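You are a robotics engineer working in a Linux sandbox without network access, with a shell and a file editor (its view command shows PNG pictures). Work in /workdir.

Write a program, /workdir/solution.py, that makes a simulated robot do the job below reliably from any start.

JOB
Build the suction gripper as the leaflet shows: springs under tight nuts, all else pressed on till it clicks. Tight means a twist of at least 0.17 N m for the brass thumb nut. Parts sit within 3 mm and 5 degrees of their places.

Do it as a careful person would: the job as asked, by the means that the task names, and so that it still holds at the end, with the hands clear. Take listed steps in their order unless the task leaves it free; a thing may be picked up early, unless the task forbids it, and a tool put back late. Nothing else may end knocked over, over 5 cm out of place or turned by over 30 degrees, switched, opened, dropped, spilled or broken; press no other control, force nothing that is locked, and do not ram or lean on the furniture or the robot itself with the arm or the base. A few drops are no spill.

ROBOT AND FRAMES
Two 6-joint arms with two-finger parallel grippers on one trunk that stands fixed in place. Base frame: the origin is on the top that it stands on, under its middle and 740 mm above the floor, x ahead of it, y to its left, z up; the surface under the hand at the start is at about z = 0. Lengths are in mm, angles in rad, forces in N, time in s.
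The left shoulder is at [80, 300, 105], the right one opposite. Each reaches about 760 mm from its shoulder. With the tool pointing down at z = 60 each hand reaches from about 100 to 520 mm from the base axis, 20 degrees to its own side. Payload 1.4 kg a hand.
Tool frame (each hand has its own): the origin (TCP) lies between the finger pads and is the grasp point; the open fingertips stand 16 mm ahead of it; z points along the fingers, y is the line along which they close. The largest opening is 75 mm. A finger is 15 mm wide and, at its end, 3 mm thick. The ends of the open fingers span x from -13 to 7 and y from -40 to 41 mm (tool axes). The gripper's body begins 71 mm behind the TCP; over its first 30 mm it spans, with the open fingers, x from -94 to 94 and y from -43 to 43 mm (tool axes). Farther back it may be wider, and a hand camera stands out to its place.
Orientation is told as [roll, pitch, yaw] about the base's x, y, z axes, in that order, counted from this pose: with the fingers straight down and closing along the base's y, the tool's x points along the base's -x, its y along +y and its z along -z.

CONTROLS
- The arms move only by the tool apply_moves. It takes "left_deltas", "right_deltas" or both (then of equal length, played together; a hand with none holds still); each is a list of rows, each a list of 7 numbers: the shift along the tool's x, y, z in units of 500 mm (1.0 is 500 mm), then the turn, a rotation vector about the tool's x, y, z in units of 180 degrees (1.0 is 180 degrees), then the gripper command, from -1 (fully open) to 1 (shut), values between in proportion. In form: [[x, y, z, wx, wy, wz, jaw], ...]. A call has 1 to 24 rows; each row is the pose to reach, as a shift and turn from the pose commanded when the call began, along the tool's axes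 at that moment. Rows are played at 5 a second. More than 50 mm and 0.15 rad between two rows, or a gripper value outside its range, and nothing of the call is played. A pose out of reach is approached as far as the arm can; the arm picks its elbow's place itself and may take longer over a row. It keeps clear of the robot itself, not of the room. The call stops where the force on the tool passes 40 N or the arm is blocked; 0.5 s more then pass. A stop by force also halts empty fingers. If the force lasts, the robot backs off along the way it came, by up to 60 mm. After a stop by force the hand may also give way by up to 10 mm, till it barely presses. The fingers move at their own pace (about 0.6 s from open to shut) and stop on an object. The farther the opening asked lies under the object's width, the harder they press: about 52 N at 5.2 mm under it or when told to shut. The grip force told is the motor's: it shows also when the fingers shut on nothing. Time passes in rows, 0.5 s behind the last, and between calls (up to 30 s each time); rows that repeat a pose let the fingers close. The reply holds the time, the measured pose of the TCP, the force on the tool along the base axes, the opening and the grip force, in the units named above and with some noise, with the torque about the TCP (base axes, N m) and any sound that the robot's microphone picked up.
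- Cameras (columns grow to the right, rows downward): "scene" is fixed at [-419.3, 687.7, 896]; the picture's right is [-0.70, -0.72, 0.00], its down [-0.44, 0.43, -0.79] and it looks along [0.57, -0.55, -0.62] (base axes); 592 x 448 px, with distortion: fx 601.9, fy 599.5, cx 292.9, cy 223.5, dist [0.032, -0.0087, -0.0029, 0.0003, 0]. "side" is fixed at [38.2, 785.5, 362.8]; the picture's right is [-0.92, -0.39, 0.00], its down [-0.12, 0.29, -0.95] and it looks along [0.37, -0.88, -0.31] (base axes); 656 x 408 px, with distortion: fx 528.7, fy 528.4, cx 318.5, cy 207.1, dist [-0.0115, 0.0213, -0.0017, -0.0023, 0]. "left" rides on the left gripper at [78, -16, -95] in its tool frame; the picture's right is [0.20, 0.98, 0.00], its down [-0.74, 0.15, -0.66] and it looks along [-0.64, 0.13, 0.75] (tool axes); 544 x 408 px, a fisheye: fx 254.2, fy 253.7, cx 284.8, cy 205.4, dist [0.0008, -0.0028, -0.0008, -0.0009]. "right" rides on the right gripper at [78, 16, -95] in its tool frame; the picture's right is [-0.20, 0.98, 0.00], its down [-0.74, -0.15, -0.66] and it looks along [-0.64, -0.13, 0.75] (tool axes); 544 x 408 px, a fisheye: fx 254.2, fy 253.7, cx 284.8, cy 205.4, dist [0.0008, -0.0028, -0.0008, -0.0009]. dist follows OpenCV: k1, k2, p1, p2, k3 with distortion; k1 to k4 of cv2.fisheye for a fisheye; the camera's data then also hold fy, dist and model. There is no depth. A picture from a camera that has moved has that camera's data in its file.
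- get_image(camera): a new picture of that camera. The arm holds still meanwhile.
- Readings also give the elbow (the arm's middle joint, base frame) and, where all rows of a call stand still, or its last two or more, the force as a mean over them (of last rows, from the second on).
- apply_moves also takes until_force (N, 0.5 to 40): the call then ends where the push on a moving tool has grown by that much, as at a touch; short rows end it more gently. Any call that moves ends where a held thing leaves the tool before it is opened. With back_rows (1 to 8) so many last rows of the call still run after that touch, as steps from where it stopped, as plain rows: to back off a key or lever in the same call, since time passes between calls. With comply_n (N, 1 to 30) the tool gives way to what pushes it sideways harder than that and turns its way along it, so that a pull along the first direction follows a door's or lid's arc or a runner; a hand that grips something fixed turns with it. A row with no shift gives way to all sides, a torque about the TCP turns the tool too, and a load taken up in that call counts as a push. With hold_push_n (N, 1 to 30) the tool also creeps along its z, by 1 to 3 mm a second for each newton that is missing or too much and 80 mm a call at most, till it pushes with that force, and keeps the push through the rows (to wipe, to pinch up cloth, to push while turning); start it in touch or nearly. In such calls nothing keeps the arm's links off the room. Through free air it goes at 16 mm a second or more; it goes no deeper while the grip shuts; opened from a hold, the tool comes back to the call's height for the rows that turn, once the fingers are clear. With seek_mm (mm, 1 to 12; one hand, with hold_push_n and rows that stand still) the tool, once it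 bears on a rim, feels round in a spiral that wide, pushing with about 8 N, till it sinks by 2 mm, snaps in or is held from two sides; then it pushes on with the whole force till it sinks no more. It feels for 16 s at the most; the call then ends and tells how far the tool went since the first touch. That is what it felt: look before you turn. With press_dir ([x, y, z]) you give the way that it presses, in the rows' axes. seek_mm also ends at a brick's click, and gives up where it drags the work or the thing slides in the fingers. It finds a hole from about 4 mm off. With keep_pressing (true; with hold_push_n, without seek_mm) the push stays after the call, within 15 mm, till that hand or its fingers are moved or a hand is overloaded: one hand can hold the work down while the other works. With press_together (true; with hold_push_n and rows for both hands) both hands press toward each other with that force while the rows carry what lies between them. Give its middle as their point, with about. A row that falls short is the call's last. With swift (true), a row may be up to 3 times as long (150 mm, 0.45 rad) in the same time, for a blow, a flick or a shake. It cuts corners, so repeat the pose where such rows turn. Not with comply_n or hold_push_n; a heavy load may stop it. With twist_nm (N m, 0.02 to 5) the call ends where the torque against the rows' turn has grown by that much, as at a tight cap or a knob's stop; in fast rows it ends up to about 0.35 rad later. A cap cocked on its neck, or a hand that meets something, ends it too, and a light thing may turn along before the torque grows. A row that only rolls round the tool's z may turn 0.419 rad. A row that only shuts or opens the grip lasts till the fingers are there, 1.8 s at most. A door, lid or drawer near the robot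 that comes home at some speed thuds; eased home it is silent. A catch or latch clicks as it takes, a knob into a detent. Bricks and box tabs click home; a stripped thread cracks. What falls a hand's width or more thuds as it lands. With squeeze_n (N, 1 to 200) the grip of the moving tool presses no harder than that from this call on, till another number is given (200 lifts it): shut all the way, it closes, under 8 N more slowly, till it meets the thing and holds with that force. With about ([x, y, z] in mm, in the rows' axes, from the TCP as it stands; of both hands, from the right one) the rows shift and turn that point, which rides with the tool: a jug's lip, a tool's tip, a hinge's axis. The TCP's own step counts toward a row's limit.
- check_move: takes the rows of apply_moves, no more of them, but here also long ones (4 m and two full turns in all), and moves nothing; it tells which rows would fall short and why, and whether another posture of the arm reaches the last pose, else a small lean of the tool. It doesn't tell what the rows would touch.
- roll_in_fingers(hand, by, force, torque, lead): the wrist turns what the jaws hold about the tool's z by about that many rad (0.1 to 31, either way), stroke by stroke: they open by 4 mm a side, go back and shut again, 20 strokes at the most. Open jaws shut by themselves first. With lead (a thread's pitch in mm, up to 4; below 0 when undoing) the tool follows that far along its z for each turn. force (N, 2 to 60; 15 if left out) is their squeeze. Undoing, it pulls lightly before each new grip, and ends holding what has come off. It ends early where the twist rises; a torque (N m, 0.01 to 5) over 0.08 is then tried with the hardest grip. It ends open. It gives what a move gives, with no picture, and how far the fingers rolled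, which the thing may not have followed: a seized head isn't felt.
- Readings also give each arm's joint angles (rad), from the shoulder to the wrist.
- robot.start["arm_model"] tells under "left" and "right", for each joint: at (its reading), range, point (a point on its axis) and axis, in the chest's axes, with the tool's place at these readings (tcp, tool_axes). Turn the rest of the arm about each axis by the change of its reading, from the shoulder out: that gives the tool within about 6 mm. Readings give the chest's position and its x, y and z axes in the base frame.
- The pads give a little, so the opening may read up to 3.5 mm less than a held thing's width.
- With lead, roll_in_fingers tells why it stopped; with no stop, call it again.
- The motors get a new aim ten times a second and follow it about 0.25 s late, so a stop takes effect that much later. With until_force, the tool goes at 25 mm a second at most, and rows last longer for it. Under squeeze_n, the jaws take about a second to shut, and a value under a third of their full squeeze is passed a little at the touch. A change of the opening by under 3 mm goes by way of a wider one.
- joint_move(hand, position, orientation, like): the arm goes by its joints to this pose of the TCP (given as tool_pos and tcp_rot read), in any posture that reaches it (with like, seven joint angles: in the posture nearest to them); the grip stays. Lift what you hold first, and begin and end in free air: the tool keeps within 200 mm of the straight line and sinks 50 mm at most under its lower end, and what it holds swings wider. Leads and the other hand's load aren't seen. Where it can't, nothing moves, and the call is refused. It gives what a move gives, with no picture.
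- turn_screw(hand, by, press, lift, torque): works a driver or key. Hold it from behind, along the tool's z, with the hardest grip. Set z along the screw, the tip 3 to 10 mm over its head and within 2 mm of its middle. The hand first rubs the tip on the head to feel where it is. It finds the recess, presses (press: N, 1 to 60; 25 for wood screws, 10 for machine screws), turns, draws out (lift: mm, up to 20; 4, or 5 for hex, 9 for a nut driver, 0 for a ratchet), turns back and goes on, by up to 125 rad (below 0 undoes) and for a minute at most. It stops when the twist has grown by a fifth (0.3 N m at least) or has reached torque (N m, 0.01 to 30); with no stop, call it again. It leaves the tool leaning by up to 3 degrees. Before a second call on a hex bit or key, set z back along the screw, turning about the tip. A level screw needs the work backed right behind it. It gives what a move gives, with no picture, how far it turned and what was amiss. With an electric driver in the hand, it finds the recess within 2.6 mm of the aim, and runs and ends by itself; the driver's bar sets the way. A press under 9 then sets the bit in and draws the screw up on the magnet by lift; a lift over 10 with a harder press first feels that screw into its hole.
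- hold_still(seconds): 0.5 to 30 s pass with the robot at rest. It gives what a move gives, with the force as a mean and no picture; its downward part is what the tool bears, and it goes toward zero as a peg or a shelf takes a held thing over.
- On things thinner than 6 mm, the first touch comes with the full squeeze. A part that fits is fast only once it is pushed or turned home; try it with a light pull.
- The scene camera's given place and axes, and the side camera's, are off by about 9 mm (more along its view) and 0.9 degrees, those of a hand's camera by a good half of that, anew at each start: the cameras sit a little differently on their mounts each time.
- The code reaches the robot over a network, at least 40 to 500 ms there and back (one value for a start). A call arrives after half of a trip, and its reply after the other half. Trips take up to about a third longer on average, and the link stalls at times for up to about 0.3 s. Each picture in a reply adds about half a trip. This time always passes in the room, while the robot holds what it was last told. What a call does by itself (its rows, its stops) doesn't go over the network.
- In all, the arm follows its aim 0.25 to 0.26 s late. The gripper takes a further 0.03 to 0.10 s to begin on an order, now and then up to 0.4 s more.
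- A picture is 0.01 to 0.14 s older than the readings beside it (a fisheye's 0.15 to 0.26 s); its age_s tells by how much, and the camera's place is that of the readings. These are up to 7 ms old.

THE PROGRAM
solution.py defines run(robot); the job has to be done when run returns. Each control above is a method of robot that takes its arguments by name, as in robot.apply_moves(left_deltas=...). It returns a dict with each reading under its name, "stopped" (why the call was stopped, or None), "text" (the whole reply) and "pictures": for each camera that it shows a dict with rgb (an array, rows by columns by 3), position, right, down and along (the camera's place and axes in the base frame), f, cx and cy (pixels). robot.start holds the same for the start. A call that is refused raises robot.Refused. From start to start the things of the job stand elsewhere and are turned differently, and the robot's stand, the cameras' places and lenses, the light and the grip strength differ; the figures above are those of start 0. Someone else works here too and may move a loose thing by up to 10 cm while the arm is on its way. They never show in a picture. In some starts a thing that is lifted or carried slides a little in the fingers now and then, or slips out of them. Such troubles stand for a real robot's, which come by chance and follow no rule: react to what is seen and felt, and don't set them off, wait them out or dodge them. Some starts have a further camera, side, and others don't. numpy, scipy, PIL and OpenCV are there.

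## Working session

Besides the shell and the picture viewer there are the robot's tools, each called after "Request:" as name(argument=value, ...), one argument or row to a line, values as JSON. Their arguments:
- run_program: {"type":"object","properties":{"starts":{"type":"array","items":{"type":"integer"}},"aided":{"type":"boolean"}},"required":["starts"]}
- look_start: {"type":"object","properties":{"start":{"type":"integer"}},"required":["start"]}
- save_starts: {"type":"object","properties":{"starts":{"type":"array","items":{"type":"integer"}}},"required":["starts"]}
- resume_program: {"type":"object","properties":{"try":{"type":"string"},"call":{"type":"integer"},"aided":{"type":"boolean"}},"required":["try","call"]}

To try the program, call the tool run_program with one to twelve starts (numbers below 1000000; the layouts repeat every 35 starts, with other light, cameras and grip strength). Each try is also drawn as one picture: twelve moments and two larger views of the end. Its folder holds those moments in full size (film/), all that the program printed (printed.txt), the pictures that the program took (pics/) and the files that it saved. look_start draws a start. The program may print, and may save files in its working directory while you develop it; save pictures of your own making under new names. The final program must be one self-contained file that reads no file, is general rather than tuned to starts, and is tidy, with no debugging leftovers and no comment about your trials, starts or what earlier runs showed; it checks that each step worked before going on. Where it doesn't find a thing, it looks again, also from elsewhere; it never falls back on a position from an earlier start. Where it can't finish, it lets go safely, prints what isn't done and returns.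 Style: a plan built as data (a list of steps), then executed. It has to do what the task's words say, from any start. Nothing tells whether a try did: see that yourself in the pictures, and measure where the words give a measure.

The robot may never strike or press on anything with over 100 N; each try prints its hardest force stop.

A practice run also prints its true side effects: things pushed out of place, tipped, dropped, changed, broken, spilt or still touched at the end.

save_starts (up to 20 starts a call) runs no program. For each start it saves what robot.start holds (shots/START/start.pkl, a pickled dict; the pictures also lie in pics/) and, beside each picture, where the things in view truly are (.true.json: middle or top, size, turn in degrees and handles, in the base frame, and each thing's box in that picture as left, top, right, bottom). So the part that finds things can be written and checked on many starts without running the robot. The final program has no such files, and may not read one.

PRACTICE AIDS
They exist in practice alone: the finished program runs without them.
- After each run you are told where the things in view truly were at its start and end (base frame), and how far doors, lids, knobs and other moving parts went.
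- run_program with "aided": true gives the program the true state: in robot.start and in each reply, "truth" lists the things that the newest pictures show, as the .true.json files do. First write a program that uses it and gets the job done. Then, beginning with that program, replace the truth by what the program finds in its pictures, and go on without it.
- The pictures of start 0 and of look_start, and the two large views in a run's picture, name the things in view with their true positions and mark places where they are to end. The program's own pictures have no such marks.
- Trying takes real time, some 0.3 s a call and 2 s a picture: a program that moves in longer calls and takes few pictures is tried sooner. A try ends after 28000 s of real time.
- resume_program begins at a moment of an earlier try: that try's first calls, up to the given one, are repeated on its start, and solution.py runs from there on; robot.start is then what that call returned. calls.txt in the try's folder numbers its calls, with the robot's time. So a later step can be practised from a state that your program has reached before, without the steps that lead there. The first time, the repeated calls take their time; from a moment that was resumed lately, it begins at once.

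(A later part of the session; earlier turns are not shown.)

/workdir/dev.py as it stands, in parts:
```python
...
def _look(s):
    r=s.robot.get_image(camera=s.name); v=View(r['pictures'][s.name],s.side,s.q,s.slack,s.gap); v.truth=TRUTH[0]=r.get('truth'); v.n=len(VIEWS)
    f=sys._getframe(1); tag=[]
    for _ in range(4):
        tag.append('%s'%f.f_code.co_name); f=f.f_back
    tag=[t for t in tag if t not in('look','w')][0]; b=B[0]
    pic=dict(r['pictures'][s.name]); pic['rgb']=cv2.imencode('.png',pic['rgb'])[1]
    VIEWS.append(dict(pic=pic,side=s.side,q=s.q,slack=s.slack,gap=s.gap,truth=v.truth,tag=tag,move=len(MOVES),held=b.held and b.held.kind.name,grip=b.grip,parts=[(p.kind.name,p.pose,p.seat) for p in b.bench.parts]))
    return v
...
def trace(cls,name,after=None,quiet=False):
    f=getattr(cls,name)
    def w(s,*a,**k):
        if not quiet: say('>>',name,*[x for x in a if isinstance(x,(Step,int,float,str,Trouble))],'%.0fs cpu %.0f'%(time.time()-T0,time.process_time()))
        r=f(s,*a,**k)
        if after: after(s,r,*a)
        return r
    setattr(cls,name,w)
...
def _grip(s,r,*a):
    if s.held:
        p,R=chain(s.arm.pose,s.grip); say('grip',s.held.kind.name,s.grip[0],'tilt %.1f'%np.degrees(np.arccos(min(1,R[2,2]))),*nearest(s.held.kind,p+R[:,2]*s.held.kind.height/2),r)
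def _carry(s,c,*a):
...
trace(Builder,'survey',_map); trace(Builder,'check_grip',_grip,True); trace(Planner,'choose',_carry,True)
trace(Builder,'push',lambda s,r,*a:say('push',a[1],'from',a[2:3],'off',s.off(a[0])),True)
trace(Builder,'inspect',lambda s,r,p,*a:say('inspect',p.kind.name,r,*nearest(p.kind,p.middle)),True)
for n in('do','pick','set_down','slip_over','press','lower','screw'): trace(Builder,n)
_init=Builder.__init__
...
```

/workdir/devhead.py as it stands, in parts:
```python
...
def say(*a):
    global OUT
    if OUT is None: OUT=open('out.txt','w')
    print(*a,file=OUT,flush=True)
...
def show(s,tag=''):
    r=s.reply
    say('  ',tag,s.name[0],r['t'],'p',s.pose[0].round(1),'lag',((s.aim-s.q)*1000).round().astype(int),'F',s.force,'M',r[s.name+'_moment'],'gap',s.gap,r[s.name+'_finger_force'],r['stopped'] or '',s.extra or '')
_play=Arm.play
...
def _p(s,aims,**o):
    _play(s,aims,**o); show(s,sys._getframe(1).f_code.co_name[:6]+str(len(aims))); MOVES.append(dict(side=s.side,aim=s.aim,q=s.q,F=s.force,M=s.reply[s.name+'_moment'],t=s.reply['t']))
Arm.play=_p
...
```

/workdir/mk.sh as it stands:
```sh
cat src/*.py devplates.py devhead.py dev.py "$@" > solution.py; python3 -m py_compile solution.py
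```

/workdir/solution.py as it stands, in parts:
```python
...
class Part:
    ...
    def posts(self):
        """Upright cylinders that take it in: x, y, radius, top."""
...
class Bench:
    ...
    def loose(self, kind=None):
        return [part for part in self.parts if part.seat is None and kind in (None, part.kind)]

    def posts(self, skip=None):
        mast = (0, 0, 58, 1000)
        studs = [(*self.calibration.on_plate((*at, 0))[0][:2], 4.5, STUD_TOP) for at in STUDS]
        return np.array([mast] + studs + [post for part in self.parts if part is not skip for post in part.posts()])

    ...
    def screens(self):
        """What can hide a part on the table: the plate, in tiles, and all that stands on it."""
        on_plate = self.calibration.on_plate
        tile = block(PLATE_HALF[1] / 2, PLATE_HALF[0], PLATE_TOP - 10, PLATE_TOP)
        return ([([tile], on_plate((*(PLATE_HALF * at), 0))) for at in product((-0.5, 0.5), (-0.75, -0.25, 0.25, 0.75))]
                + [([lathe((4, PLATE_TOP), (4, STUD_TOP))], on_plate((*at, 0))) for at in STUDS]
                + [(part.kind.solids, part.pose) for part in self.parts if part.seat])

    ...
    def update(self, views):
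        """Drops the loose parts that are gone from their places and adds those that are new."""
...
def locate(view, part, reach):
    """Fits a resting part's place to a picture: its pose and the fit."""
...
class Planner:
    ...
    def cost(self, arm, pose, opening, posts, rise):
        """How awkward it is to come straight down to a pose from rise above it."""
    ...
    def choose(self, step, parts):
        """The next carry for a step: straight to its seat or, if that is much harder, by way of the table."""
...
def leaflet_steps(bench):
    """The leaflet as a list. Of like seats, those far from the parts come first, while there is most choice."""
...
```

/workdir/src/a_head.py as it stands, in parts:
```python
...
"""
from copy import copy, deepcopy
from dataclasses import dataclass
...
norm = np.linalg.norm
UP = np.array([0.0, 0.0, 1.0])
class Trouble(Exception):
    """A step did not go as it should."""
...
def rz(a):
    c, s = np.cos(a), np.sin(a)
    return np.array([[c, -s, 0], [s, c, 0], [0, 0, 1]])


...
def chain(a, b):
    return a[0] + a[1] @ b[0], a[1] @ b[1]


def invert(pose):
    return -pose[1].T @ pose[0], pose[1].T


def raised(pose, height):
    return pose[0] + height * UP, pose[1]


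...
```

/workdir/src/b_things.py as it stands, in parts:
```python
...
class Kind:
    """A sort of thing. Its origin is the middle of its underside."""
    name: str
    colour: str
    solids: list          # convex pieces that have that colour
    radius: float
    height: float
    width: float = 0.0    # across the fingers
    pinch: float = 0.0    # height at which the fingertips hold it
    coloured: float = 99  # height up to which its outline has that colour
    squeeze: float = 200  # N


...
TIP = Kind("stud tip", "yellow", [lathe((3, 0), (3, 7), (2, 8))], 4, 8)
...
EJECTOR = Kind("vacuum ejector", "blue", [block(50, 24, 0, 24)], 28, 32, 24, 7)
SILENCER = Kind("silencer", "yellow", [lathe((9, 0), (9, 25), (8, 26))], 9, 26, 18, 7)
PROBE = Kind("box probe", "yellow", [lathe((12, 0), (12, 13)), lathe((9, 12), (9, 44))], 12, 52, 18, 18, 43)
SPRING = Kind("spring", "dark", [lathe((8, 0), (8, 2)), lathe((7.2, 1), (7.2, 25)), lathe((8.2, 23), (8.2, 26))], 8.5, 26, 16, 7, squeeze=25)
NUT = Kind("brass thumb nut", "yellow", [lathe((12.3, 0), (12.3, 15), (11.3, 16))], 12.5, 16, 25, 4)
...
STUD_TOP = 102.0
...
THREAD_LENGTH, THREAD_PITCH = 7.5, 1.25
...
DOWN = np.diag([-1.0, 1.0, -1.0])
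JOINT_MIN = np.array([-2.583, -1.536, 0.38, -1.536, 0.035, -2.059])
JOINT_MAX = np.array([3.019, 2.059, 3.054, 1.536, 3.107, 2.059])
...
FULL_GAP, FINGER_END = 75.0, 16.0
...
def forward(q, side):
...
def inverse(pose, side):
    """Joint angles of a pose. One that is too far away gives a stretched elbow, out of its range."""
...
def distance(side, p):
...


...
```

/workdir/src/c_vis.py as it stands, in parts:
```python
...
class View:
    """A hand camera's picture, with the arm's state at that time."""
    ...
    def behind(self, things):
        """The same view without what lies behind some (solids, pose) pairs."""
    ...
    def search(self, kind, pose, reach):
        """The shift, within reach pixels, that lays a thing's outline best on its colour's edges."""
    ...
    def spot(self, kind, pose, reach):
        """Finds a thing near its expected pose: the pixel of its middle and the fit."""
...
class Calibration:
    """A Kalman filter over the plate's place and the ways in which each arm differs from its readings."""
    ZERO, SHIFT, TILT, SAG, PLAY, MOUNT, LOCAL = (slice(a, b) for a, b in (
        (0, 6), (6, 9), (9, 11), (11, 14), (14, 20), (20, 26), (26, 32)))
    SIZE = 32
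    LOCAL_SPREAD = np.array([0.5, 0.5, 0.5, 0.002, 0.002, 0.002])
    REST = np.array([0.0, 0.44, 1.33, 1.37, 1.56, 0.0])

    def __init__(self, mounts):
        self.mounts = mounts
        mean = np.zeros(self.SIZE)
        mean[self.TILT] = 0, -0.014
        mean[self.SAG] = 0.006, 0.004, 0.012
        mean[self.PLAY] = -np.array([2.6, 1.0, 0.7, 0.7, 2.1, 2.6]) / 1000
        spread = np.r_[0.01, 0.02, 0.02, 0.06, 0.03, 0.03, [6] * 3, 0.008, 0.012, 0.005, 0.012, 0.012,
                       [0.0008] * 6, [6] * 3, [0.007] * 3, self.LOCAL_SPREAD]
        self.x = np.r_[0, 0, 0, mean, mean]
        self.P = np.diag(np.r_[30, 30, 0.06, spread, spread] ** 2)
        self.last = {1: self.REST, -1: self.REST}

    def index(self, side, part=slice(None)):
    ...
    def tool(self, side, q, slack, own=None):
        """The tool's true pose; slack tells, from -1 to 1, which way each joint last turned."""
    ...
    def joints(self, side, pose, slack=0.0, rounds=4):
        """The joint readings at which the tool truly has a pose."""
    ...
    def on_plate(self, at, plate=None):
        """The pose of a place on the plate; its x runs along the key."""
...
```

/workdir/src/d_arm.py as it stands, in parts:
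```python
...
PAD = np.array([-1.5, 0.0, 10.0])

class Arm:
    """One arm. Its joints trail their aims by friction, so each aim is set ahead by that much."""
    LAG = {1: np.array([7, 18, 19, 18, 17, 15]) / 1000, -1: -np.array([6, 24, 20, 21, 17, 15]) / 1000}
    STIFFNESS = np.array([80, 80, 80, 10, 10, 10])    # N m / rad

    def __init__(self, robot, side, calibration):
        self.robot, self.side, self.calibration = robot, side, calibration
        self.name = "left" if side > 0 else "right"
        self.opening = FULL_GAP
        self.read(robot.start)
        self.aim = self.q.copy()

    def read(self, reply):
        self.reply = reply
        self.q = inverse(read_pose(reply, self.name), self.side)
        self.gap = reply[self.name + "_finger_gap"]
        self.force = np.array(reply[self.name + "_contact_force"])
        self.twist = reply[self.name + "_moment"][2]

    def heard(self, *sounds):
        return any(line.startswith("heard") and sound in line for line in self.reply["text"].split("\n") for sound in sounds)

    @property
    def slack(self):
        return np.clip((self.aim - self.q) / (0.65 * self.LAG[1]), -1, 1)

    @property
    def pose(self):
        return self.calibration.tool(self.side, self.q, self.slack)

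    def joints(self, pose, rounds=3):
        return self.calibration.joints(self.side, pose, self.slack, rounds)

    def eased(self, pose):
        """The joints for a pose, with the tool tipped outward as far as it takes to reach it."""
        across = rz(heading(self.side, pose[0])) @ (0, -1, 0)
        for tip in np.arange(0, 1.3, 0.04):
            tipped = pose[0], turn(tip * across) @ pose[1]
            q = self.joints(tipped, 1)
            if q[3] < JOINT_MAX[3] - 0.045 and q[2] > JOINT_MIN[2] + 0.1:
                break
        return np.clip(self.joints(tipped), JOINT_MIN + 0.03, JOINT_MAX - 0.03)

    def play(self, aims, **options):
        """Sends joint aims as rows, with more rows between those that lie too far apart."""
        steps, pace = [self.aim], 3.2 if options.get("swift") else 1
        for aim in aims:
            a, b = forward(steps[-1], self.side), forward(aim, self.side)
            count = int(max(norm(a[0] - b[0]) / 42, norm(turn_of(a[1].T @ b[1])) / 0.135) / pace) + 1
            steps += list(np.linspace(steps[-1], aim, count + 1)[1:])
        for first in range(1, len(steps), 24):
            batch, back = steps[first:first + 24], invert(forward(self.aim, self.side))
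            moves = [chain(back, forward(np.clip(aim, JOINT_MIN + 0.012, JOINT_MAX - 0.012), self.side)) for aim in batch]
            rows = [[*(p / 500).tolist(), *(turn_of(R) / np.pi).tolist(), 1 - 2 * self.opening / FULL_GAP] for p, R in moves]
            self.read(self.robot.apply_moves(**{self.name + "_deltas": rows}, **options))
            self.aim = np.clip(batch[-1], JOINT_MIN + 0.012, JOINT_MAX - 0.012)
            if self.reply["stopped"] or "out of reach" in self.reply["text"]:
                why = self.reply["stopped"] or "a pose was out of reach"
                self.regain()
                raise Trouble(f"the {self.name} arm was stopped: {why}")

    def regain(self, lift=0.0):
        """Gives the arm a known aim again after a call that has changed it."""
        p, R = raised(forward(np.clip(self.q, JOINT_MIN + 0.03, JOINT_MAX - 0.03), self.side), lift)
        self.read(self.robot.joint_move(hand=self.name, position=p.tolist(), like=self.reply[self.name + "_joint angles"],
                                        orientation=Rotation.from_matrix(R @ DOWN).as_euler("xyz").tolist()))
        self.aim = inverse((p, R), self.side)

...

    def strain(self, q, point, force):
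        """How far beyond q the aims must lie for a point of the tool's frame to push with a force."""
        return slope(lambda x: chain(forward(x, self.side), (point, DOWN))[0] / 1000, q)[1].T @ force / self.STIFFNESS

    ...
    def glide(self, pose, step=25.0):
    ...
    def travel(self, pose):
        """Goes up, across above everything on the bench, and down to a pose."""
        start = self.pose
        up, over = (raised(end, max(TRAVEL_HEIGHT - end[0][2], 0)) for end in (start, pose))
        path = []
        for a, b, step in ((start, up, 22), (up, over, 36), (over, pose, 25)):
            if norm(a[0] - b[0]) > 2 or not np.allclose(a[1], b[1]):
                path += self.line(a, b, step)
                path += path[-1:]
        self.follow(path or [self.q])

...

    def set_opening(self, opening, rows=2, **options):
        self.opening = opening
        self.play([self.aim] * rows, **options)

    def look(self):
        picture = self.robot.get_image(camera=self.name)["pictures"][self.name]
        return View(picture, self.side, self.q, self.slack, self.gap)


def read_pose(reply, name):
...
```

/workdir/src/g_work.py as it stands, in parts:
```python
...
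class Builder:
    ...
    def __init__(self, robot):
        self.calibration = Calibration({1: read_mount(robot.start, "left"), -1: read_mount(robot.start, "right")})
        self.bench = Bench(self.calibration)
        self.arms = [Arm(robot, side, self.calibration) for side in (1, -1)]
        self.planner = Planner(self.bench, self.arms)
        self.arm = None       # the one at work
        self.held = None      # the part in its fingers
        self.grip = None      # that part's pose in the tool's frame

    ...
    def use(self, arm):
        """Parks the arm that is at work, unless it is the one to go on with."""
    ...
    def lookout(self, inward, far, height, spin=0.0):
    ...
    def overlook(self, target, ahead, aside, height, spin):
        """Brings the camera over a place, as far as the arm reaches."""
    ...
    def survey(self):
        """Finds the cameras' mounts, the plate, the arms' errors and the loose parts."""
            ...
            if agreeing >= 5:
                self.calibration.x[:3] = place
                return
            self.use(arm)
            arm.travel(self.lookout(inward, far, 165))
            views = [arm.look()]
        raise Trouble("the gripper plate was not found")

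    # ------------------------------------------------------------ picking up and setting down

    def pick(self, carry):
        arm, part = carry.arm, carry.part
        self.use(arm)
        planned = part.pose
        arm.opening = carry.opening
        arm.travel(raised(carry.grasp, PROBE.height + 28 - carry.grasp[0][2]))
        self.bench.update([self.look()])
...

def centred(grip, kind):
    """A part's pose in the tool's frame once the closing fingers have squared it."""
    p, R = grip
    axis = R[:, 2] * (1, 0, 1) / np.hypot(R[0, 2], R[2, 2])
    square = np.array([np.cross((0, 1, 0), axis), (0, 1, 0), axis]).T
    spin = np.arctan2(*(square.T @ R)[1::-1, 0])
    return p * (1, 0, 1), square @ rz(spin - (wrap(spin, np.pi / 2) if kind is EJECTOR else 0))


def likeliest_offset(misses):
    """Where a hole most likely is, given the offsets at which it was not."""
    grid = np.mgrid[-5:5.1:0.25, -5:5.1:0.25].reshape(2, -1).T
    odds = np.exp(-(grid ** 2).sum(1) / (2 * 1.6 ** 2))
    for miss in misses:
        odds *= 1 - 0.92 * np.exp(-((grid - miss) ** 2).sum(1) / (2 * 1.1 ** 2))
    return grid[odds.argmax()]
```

View /workdir/v/a.png

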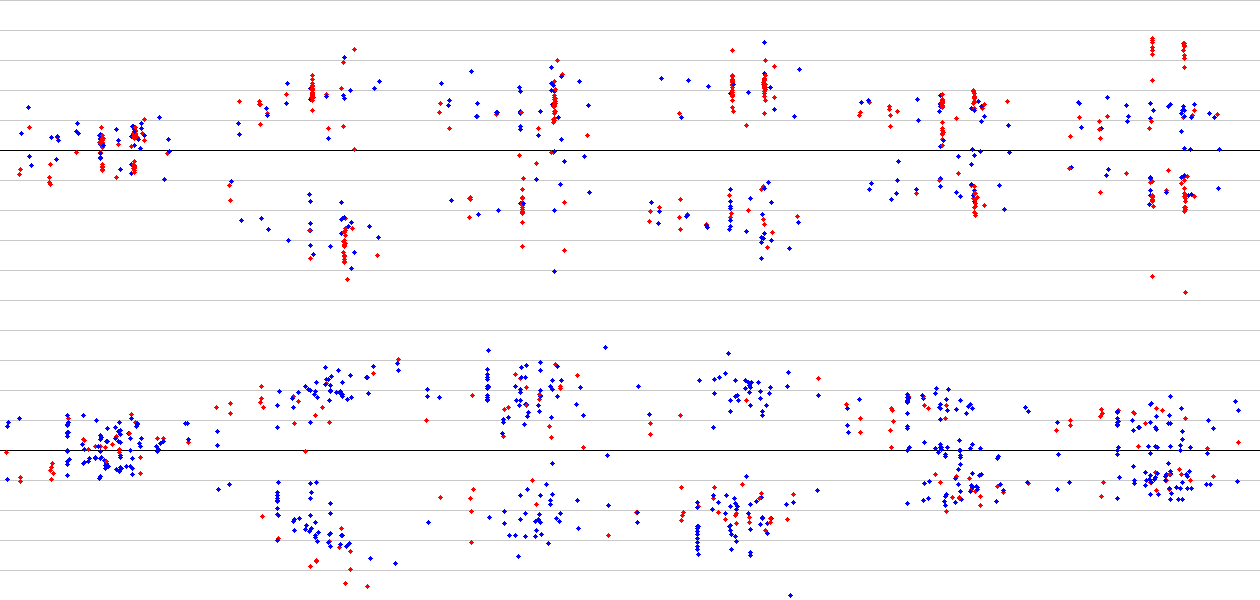

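```bash
cd /workdir && cp -r src src_v1 && python3 - <<'EOF'
s=open('src/d_arm.py').read()
a=s.index('class Arm:'); b=s.index('    def joints(self, pose')
s=s[:a]+'''class Arm:
    """One arm. Its joints trail their aims by friction, so each aim is set ahead by that much."""
    STIFFNESS = np.array([80, 80, 80, 10, 10, 10])    # N m / rad

    def __init__(self, robot, side, calibration, sounds):
        self.robot, self.side, self.calibration, self.sounds = robot, side, calibration, sounds
        self.name = "left" if side > 0 else "right"
        self.opening = FULL_GAP
        self.friction = np.ones(6)
        self.slack = np.zeros(6)
        self.aim = self.q = inverse(read_pose(robot.start, self.name), side)
        self.read(robot.start)

    def read(self, reply):
        self.reply, before = reply, self.q
        self.q = inverse(read_pose(reply, self.name), self.side)
        self.gap = reply[self.name + "_finger_gap"]
        self.force = np.array(reply[self.name + "_contact_force"])
        self.twist = reply[self.name + "_moment"][2]
        lag, drift = self.aim - self.q, (self.q - before) / Calibration.BACKLASH
        self.slack = np.where(abs(lag) > 0.004, np.sign(lag), np.clip(self.slack + drift, -1, 1))
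        self.listen(reply)

    def listen(self, reply):
        for line in reply["text"].split("\\n"):
            if line.startswith("heard:"):
                self.sounds.update(line.replace(",", " ").split()[1:])

    @property
    def pose(self):
        return self.calibration.tool(self.side, self.q, self.slack)

    def lag(self, q, way):
        """How far joints that turn these ways (1, -1 or 0) trail their aims."""
        reach = distance(self.side, forward(q, self.side)[0])
        usual = np.where(way > 0, (6, 4 + 0.043 * reach, 17, 20, 15, 11), (6, 0.075 * reach, 20, 22, 15, 11))
        return way * self.friction * usual / 1000

'''+s[b:]
s=s.replace('''            self.read(self.robot.apply_moves(**{self.name + "_deltas": rows}, **options))
            self.aim = np.clip(batch[-1], JOINT_MIN + 0.012, JOINT_MAX - 0.012)
''','''            reply = self.robot.apply_moves(**{self.name + "_deltas": rows}, **options)
            self.aim = batch[-1]
            self.read(reply)
''').replace('''        for aim in aims:
            a, b = forward(steps''','''        for aim in np.clip(aims, JOINT_MIN + 0.012, JOINT_MAX - 0.012):
            a, b = forward(steps''').replace("forward(np.clip(aim, JOINT_MIN + 0.012, JOINT_MAX - 0.012), self.side)) for aim in batch]","forward(aim, self.side)) for aim in batch]")
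a=s.index('    def regain('); b=s.index('    def strain(')
s=s[:a]+'''    def regain(self):
        """Gives the arm a known aim again after a call that has changed it."""
        self.aim = np.clip(self.q, JOINT_MIN + 0.03, JOINT_MAX - 0.03)
        p, R = forward(self.aim, self.side)
        self.read(self.robot.joint_move(hand=self.name, position=p.tolist(), like=self.reply[self.name + "_joint angles"],
                                        orientation=Rotation.from_matrix(R @ DOWN).as_euler("xyz").tolist()))

    def follow(self, path, rest=1, load=None, **options):
        """Goes through joint readings, pushing with a load if one is given. Returns how each joint last turned."""
        aims, last, way = [], self.q, np.zeros(6)
        for q in path:
            moving = abs(q - last) > 0.002
            way, last = np.where(moving, np.sign(q - last), way), np.where(moving, q, last)
            play = Calibration.BACKLASH * (way - self.slack) * abs(way)
            aims.append(last + play + self.lag(q, way) + (0 if load is None else self.strain(q, PAD, load)))
        self.play(aims + aims[-1:] * rest, **options)
        return way

'''+s[b:]
a=s.index('        self.follow(path or [self.q])'); b=s.index('    def set_opening(')
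s=s[:a]+'''        usual = self.lag(self.q, self.follow(path or [self.q]))
        self.friction *= 1 + 0.1 * np.clip((self.aim - self.q - usual) * usual / (usual ** 2 + 0.006 ** 2), -0.5, 0.5)

    def settle(self, pose, within, step=25.0):
        """Glides to a pose and corrects what is left."""
        for _ in range(4):
            self.glide(pose, step)
            if norm(self.pose[0] - pose[0]) < within:
                return

'''+s[b:]
s=s.replace("usual = self.lag(self.q, self.follow(path or [self.q]))","way = self.follow(path or [self.q])\n        usual = self.lag(self.q, way)")
s=s.replace('''        picture = self.robot.get_image(camera=self.name)["pictures"][self.name]
        return View(picture,''','''        reply = self.robot.get_image(camera=self.name)
        self.listen(reply)
        return View(reply["pictures"][self.name],''')
open('src/d_arm.py','w').write(s)

s=open('src/c_vis.py').read()
s=s.replace("        mean[self.PLAY] = -np.array([2.6, 1.0, 0.7, 0.7, 2.1, 2.6]) / 1000\n","        mean[self.PLAY] = -self.BACKLASH\n").replace("    REST = np","    BACKLASH = np.array([2.6, 1.0, 0.7, 0.7, 2.1, 2.6]) / 1000\n    REST = np")
open('src/c_vis.py','w').write(s)
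s=open('src/a_head.py').read()
s=s.replace("from copy import","from collections import Counter\nfrom copy import")
open('src/a_head.py','w').write(s)
s=open('src/b_things.py').read()
s=s.replace("squeeze: float = 200  # N","squeeze: float = 35   # N").replace("9, 26, 18, 7)","9, 26, 18, 7, squeeze=14)")
open('src/b_things.py','w').write(s)

s=open('src/g_work.py').read()
s=s.replace("        self.arms = [Arm(robot, side, self.calibration) for","        self.sounds = Counter()\n        self.arms = [Arm(robot, side, self.calibration, self.sounds) for")
a=s.index('    # ------------------------------------------------------------ picking up'); b=s.index('def centred(')
s=s[:a]+'''    def search(self, kind, count, near):
        """Looks round, beginning near a place, until so many loose parts of a kind are known."""
        arms = sorted(self.arms, key=lambda arm: distance(arm.side, near) - 150 * (arm is self.arm))
        rounds = [(arms[0], True)] + [(arm, False) for arm in arms]
        for arm, close in rounds:
            if len(self.bench.loose(kind)) >= count:
                return
            self.use(arm)
            views = []
            for place in self.STUDY[::2] if close else self.SURVEY:
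                self.overlook(near, *place) if close else arm.travel(self.lookout(*place))
                views.append(self.look())
            self.bench.update(views)

    # ------------------------------------------------------------ picking up and setting down

    def pick(self, carry):
        arm, part = carry.arm, carry.part
        self.use(arm)
        planned = part.pose
        arm.opening = carry.opening
        arm.travel(raised(carry.grasp, PROBE.height + 28 - carry.grasp[0][2]))
        self.bench.update([self.look()])
        grasp = chain(part.pose, chain(invert(planned), carry.grasp))
        if part not in self.bench.parts or self.planner.cost(arm, grasp, carry.opening, self.bench.posts(part), 0) == np.inf:
            raise Trouble(f"things round the {part.kind.name} are not as they were seen")
        arm.settle(raised(grasp, part.kind.height - part.kind.pinch + 5), 2.5)
        arm.settle(grasp, 1.8, 10)
        pose, fit = locate(self.look().behind(self.bench.screens()), part, 10)
        if fit.support > 0.45:
            part.pose = pose
        arm.set_opening(0, 5, squeeze_n=part.kind.squeeze)
        if abs(arm.gap + 1 - carry.width) > 4:
            self.planner.failed.append(grasp)
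            raise Trouble(f"the fingers closed to {arm.gap} mm on the {part.kind.name}")
        self.held, self.grip = part, centred(chain(invert(arm.pose), part.pose), part.kind)
        self.check_grip(self.look())
        p, R = arm.pose
        arm.glide((p + 30 * UP + self.bench.off_plate(part), R), 10)

    def check_grip(self, view=None):
        """Checks that the part is still between the fingers, and where."""
        kind = self.held.kind
        if self.arm.gap < 0.6 * kind.width:
            self.bench.parts.remove(self.held)
            self.held = None
            raise Trouble(f"the {kind.name} has slipped out of the fingers")

    def release(self):
        arm = self.arm
        arm.play([arm.q])
        arm.set_opening(min(arm.gap + 15, FULL_GAP))
        self.held = None

    def rise(self):
        self.arm.glide(raised(self.arm.pose, max(STUD_TOP + 45 - self.arm.pose[0][2], 5)), 15)

    def set_down(self, goal):
        arm, part = self.arm, self.held
        arm.travel(self.holding(goal, 25))
        self.check_grip(self.look())
        arm.glide(self.holding(goal, -2), 8)
        part.pose = chain(arm.pose, self.grip)[0] * (1, 1, 0), goal[1]
        part.relays += 1
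        self.release()

    # ------------------------------------------------------------ putting parts on

    def holding(self, goal, height, offset=(0, 0)):
        """The tool's pose that has the held part at some height over a goal."""
        return chain((goal[0] + (*offset, height), goal[1]), invert(self.grip))

    def off(self, goal):
        """Where the held part is, counted from a goal."""
        return chain(self.arm.pose, self.grip)[0] - goal[0]

    def push(self, goal, first, last, wiggle=0.0):
        """Presses the held part down with a growing force, wiggling it to help it over an edge. Returns its height."""
        off = self.off(goal)
        q = self.arm.joints(self.holding(goal, off[2] - 1, off[:2]))
        forces = [wiggle * np.sin(k * np.pi / 3) * rz(self.arm.reply["t"] + 0.26 * k)[:, 0] - force * UP
                  for k, force in enumerate(np.linspace(first, last, 13 if wiggle else 3))]
        self.arm.play([q + self.arm.strain(q, self.grip[0], force) for force in forces + forces[-1:] * 2])
        self.check_grip()
        return self.off(goal)[2]

    def dab(self, step, goal, fasten):
        """Dabs the held part around the top of its pin until fasten, which goes on from there, succeeds."""
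        arm, misses, bias = self.arm, [], np.zeros(2)
        arm.travel(self.holding(goal, step.pin + 16))
        self.check_grip(self.look())
        top = step.pin
        for _ in range(24):
            offset = likeliest_offset(misses)
            arm.follow([arm.joints(self.holding(goal, top + height, offset - bias)) for height in (7, 7, 4, 1.5, -1)])
            landed = self.off(goal)[:2]
            bias += 0.3 * (landed - offset)
            height = self.push(goal, 3, 9, 2.2)
            if fasten(goal, top, height):
                return
            misses.append(landed)
            top = max(step.pin, height)
        raise Trouble(f"the {step.kind.name} did not go over its pin")

    def loose_fits(self):
        """How many of the parts that were pressed on are not clicked home."""
        pressed = sum(part.seat is not None and part.kind not in (SPRING, NUT) for part in self.bench.parts)
        return pressed - self.sounds["snap"] + self.sounds["pop"]

    def press(self, step, goal):
        """Presses the held part on till it clicks."""
        snaps = self.sounds["snap"]

        def fasten(goal, top, height):
            for sunk, forces in ((1.3, (9, 15)), (2.5, (10, 18, 3.0)), (6.0, (18, 26))):
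                if self.sounds["snap"] == snaps and height < top - sunk:
                    height = self.push(goal, *forces)
            return self.sounds["snap"] > snaps

        self.dab(step, goal, fasten)
        self.leave(step, goal)

    def lower(self, step, goal, end=2.0):
        """Slides the held part down its stud, past the shoulder under the stud's tip."""
        def fasten(goal, top, height):
            for sunk in (1.3, 4, 5, 5):
                if top - TIP.height - 3.5 < height < top - sunk:
                    height = self.push(goal, 3, 9, 3.5)
            if height > top - 5:
                return False
            if height < top - TIP.height - 3.5:
                self.arm.glide(self.holding(goal, end, self.off(goal)[:2]), 7)
            return True

        self.dab(step, goal, fasten)
        self.leave(step, goal)

    def leave(self, step, goal):
        self.held.pose, self.held.seat = goal, step.seat
        self.release()

    def screw(self, step, goal):
        """Turns a nut down, stroke by stroke. The squeeze is such that the fingers slide once it is well tight."""
        nut = self.held
        self.lower(step, goal, THREAD_LENGTH)
        arm, stroke = self.planner.stroke(step, nut)
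        self.use(arm)
        arm.opening = NUT.width + 20
        arm.travel(self.calibration.tool(arm.side, stroke[0], 0))
        for count in range(40):
            arm.opening = 0
            arm.follow([arm.q] * 3 + stroke[1:], 3, -2 * UP, swift=True, squeeze_n=32)
            twist = arm.twist
            if twist > 0.26:
                self.release()
                return
            arm.opening = NUT.width + 20
            arm.follow([arm.q] * 2 + stroke[-2::-1], 1, swift=True)
        raise Trouble("the nut did not come tight")

    def inspect(self, part):
        view = self.look()
        pixel, fit = view.spot(part.kind, part.pose, 8)
        return pixel - view.pixel(part.middle), fit.support, fit.visible

    def recover(self, carry):
        """Gets the hand free and clear after trouble."""
        if self.held:
            self.set_down(carry.part.pose)
        else:
            self.release()
        place = self.arm.pose[0]
        self.rise()
        self.bench.update([self.look()])
        return place

    def do(self, step, count):
        place = self.calibration.on_plate(step.seat)[0]
        for _ in range(5):
            self.search(step.kind, 1, place)
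            carry = self.planner.choose(step, self.bench.loose(step.kind))
            if not carry:
                raise Trouble(f"no {step.kind.name} within reach")
            try:
                self.pick(carry)
                if not carry.final:
                    self.set_down(carry.goal)
                    continue
                getattr(self, step.fasten)(step, carry.goal)
                self.rise()
                self.inspect(carry.part)
                return
            except Trouble as trouble:
                self.report(trouble)
                place = self.recover(carry)
        raise Trouble("too many attempts")

    def report(self, trouble):
        print(trouble)


'''+s[b:]
s=s.replace("(2 * 1.6 ** 2))","(2 * 1.1 ** 2)) + 0.03 * np.exp(-(grid ** 2).sum(1) / (2 * 2.5 ** 2))").replace("1 - 0.92 * np.exp(-((grid - miss) ** 2).sum(1) / (2 * 1.1 ** 2))","1 - 0.95 * np.exp(-((grid - miss) ** 2).sum(1) / (2 * 0.9 ** 2))")
s=s.replace("    return grid[odds.argmax()]","    return grid[cv2.GaussianBlur(odds.reshape(41, 41), (0, 0), 3).argmax()]")
open('src/g_work.py','w').write(s)

s=open('dev.py').read()
s=s.replace("v=View(r['pictures']","s.listen(r); v=View(r['pictures']").replace("    f=sys._getframe(1); tag=[]","    if 'heard' in r['text']: say('   IMG',r['text'][-60:])\n    f=sys._getframe(1); tag=[]")
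s=s.replace("    if s.held:\n","    if s.held and a:\n")
s=s.replace("say('push',a[1],'from',a[2:3],'off',s.off(a[0]))","say('push',a[1:],'from',FROM[0],'off',s.off(a[0]))")
s=s.replace("for n in('do','pick','set_down','slip_over','press','lower','screw'): trace(Builder,n)","""for n in('do','pick','set_down','press','lower','screw','report','recover'): trace(Builder,n)
FROM=[None]; _push=Builder.push
def _pu(s,g,*a):
    FROM[0]=s.off(g); return _push(s,g,*a)
Builder.push=_pu""")
open('dev.py','w').write(s)
s=open('devhead.py').read()
s=s.replace("'gap',s.gap,","'gap',s.gap,").replace("M=s.reply[s.name+'_moment'],","M=s.reply[s.name+'_moment'],gap=s.gap,fr=s.friction.copy(),")
open('devhead.py','w').write(s)
EOF
cat > m1.py <<'EOF'
WATCH=2400
def main(robot):
    b=Builder(robot); b.survey()
    for step in leaflet_steps(b.bench):
        try: b.do(step,1); say('DONE',step,dict(b.sounds),b.loose_fits())
        except Trouble as e:
            say('FAILED',step,e)
    b.use(None); say([a.friction for a in b.arms])
EOF
sh mk.sh m1.py; python3 -m pyflakes solution.py 2>&1 | head
```

```text
python3.13: No module named pyflakes
```

Request:
run_program(
  starts=[1,2,3,4],
  aided=true,
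)

```text
start 1: the program ran to its end; ended at 111 s after 60 calls; force stops 0; side effects: sg blank0 is still touched; picture: runs/024_start1/film.png
truly, at the start (base frame, mm): spring middle [466.0, 208.0, 13.0], turned 15.0 degrees; spring middle [436.0, -118.0, 13.0], turned 51.0 degrees; spring middle [280.0, 68.0, 13.0], turned 86.0 degrees; spring middle [584.0, 118.0, 13.0], turned 143.0 degrees; vacuum ejector middle [320.0, 276.0, 16.0], turned 107.0 degrees; silencer middle [191.0, 99.0, 13.0], turned -55.0 degrees; box probe middle [459.0, 52.0, 26.0], turned -119.0 degrees; blanking cap middle [200.0, -225.0, 9.0], turned -160.0 degrees; blanking cap middle [601.0, -368.0, 9.0], turned -21.0 degrees; brass thumb nut middle [374.0, -213.0, 8.0], turned 110.0 degrees; suction cup middle [335.0, -380.0, 19.0], turned -152.0 degrees; brass thumb nut middle [537.0, 348.0, 8.0], turned 20.0 degrees; suction cup middle [432.0, -240.0, 19.0], turned 87.0 degrees; brass thumb nut middle [479.0, -110.0, 8.0], turned 159.0 degrees; suction cup middle [544.0, -117.0, 19.0], turned 74.0 degrees; brass thumb nut middle [388.0, 235.0, 8.0], turned 148.0 degrees
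truly, at the end (base frame, mm): spring middle [466.0, 208.0, 13.0], turned 15.0 degrees; spring middle [436.0, -118.0, 13.0], turned 51.0 degrees; spring middle [280.0, 68.0, 13.0], turned 86.0 degrees; spring middle [584.0, 118.0, 13.0], turned 143.0 degrees; vacuum ejector middle [320.0, 276.0, 16.0], turned 107.0 degrees; silencer middle [191.0, 99.0, 13.0], turned -55.0 degrees; box probe middle [459.0, 52.0, 26.0], turned -119.0 degrees; blanking cap middle [200.0, -226.0, 9.0], turned -160.0 degrees; blanking cap middle [601.0, -368.0, 9.0], turned -21.0 degrees; brass thumb nut middle [374.0, -213.0, 8.0], turned 110.0 degrees; suction cup middle [335.0, -380.0, 19.0], turned -152.0 degrees; brass thumb nut middle [537.0, 348.0, 8.0], turned 20.0 degrees; suction cup middle [432.0, -240.0, 19.0], turned 87.0 degrees; brass thumb nut middle [479.0, -110.0, 8.0], turned 159.0 degrees; suction cup middle [544.0, -117.0, 19.0], turned 74.0 degrees; brass thumb nut middle [388.0, 235.0, 8.0], turned 148.0 degrees

start 2: the program ran to its end; ended at 95 s after 60 calls; force stops 0; side effects: sg blank1 is still touched; picture: runs/024_start2/film.png
truly, at the start (base frame, mm): spring middle [410.0, 406.0, 13.0], turned -8.0 degrees; spring middle [393.0, 109.0, 13.0], turned 73.0 degrees; spring middle [330.0, 165.0, 13.0], turned 88.0 degrees; spring middle [328.0, 229.0, 13.0], turned -128.0 degrees; vacuum ejector middle [400.0, 302.0, 16.0], turned -56.0 degrees; silencer middle [196.0, 284.0, 13.0], turned -19.0 degrees; box probe middle [492.0, -41.0, 26.0], turned 23.0 degrees; blanking cap middle [508.0, -295.0, 9.0], turned -149.0 degrees; blanking cap middle [284.0, -366.0, 9.0], turned 89.0 degrees; brass thumb nut middle [422.0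, 180.0, 8.0], turned -92.0 degrees; suction cup middle [325.0, -287.0, 19.0], turned 148.0 degrees; brass thumb nut middle [308.0, 109.0, 8.0], turned 40.0 degrees; suction cup middle [514.0, -503.0, 19.0], turned -139.0 degrees; brass thumb nut middle [486.0, 65.0, 8.0], turned 76.0 degrees; suction cup middle [430.0, -183.0, 19.0], turned -171.0 degrees; brass thumb nut middle [576.0, 247.0, 8.0], turned -36.0 degrees
truly, at the end (base frame, mm): spring middle [410.0, 406.0, 13.0], turned -8.0 degrees; spring middle [393.0, 109.0, 13.0], turned 73.0 degrees; spring middle [330.0, 165.0, 13.0], turned 88.0 degrees; spring middle [328.0, 229.0, 13.0], turned -128.0 degrees; vacuum ejector middle [400.0, 302.0, 16.0], turned -56.0 degrees; silencer middle [196.0, 284.0, 13.0], turned -19.0 degrees; box probe middle [492.0, -41.0, 26.0], turned 23.0 degrees; blanking cap middle [508.0, -295.0, 9.0], turned -149.0 degrees; blanking cap middle [284.0, -366.0, 9.0], turned 89.0 degrees; brass thumb nut middle [422.0, 180.0, 8.0], turned -92.0 degrees; suction cup middle [325.0, -287.0, 19.0], turned 148.0 degrees; brass thumb nut middle [308.0, 109.0, 8.0], turned 40.0 degrees; suction cup middle [514.0, -503.0, 19.0], turned -139.0 degrees; brass thumb nut middle [486.0, 65.0, 8.0], turned 76.0 degrees; suction cup middle [430.0, -183.0, 19.0], turned -171.0 degrees; brass thumb nut middle [576.0, 247.0, 8.0], turned -36.0 degrees

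start 3: the program ran to its end; ended at 120 s after 65 calls; force stops 0; side effects: sg blank1 is still touched; picture: runs/024_start3/film.png
truly, at the start (base frame, mm): spring middle [513.0, 178.0, 13.0], turned 89.0 degrees; spring middle [452.0, -50.0, 13.0], turned 41.0 degrees; spring middle [183.0, 350.0, 13.0], turned -113.0 degrees; spring middle [464.0, 331.0, 13.0], turned -118.0 degrees; vacuum ejector middle [439.0, 155.0, 16.0], turned 52.0 degrees; silencer middle [535.0, 348.0, 13.0], turned -150.0 degrees; box probe middle [264.0, 175.0, 26.0], turned -69.0 degrees; blanking cap middle [239.0, -281.0, 9.0], turned -50.0 degrees; blanking cap middle [417.0, -255.0, 9.0], turned 139.0 degrees; brass thumb nut middle [352.0, 242.0, 8.0], turned 78.0 degrees; suction cup middle [212.0, -207.0, 19.0], turned -10.0 degrees; brass thumb nut middle [356.0, 440.0, 8.0], turned 75.0 degrees; suction cup middle [202.0, -85.0, 19.0], turned -78.0 degrees; brass thumb nut middle [315.0, 304.0, 8.0], turned 23.0 degrees; suction cup middle [395.0, -155.0, 19.0], turned -42.0 degrees; brass thumb nut middle [453.0, 54.0, 8.0], turned 98.0 degrees
truly, at the end (base frame, mm): spring middle [513.0, 178.0, 13.0], turned 89.0 degrees; spring middle [452.0, -50.0, 13.0], turned 41.0 degrees; spring middle [183.0, 350.0, 13.0], turned -113.0 degrees; spring middle [464.0, 331.0, 13.0], turned -118.0 degrees; vacuum ejector middle [439.0, 155.0, 16.0], turned 52.0 degrees; silencer middle [535.0, 348.0, 13.0], turned -150.0 degrees; box probe middle [264.0, 175.0, 26.0], turned -69.0 degrees; blanking cap middle [239.0, -281.0, 9.0], turned -50.0 degrees; blanking cap middle [416.0, -255.0, 9.0], turned 139.0 degrees; brass thumb nut middle [352.0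, 242.0, 8.0], turned 78.0 degrees; suction cup middle [212.0, -207.0, 19.0], turned -10.0 degrees; brass thumb nut middle [356.0, 440.0, 8.0], turned 75.0 degrees; suction cup middle [202.0, -85.0, 19.0], turned -78.0 degrees; brass thumb nut middle [315.0, 304.0, 8.0], turned 23.0 degrees; suction cup middle [395.0, -155.0, 19.0], turned -42.0 degrees; brass thumb nut middle [453.0, 54.0, 8.0], turned 98.0 degrees

start 4: the program ran to its end; ended at 143 s after 79 calls; force stops 0; side effects: sg blank1 is still touched; picture: runs/024_start4/film.png
truly, at the start (base frame, mm): spring middle [252.0, 121.0, 13.0], turned 144.0 degrees; spring middle [413.0, 140.0, 13.0], turned 112.0 degrees; spring middle [185.0, 71.0, 13.0], turned -165.0 degrees; spring middle [478.0, -132.0, 13.0], turned -5.0 degrees; vacuum ejector middle [507.0, -246.0, 16.0], turned 55.0 degrees; silencer middle [446.0, -170.0, 13.0], turned -158.0 degrees; box probe middle [237.0, -648.0, 26.0], turned 161.0 degrees; blanking cap middle [401.0, -721.0, 9.0], turned -109.0 degrees; blanking cap middle [319.0, -594.0, 9.0], turned 81.0 degrees; brass thumb nut middle [248.0, -154.0, 8.0], turned 14.0 degrees; suction cup middle [480.0, -524.0, 19.0], turned -123.0 degrees; brass thumb nut middle [386.0, -115.0, 8.0], turned -38.0 degrees; suction cup middle [155.0, -521.0, 19.0], turned 85.0 degrees; brass thumb nut middle [416.0, -35.0, 8.0], turned -123.0 degrees; suction cup middle [407.0, -572.0, 19.0], turned 79.0 degrees; brass thumb nut middle [462.0, 35.0, 8.0], turned 19.0 degrees
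truly, at the end (base frame, mm): spring middle [252.0, 121.0, 13.0], turned 144.0 degrees; spring middle [413.0, 140.0, 13.0], turned 112.0 degrees; spring middle [185.0, 71.0, 13.0], turned -165.0 degrees; spring middle [478.0, -132.0, 13.0], turned -5.0 degrees; vacuum ejector middle [507.0, -246.0, 16.0], turned 55.0 degrees; silencer middle [446.0, -170.0, 13.0], turned -158.0 degrees; box probe middle [237.0, -648.0, 26.0], turned 161.0 degrees; blanking cap middle [401.0, -721.0, 9.0], turned -109.0 degrees; blanking cap middle [320.0, -594.0, 9.0], turned 81.0 degrees; brass thumb nut middle [248.0, -154.0, 8.0], turned 14.0 degrees; suction cup middle [480.0, -524.0, 19.0], turned -123.0 degrees; brass thumb nut middle [386.0, -115.0, 8.0], turned -38.0 degrees; suction cup middle [155.0, -521.0, 19.0], turned 85.0 degrees; brass thumb nut middle [416.0, -35.0, 8.0], turned -123.0 degrees; suction cup middle [407.0, -572.0, 19.0], turned 79.0 degrees; brass thumb nut middle [462.0, 35.0, 8.0], turned 19.0 degrees
```

```bash
cd /workdir; for d in runs/024*; do echo == $d; grep -c DONE $d/out.txt; grep 'COUNT\|FAILED\|report\|END\|Error\|pop\b.*\]\|thud\|crack\|regain\|array' $d/out.txt | grep -v '^inspect\|^DONE' | cut -c1-220; done
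```

```text
== runs/024_start1
1
COUNT [2, 1, 1, 1, 5, 4, 4]
AttributeError: 'Bench' object has no attribute 'off_plate'
END 108s cpu 6
== runs/024_start2
1
COUNT [2, 1, 1, 1, 5, 4, 4]
AttributeError: 'Bench' object has no attribute 'off_plate'
END 97s cpu 5
== runs/024_start3
1
COUNT [2, 1, 1, 1, 4, 4, 4]
AttributeError: 'Bench' object has no attribute 'off_plate'
END 111s cpu 7
== runs/024_start4
1
COUNT [2, 1, 1, 1, 7, 4, 4]
AttributeError: 'Bench' object has no attribute 'off_plate'
END 132s cpu 6
```

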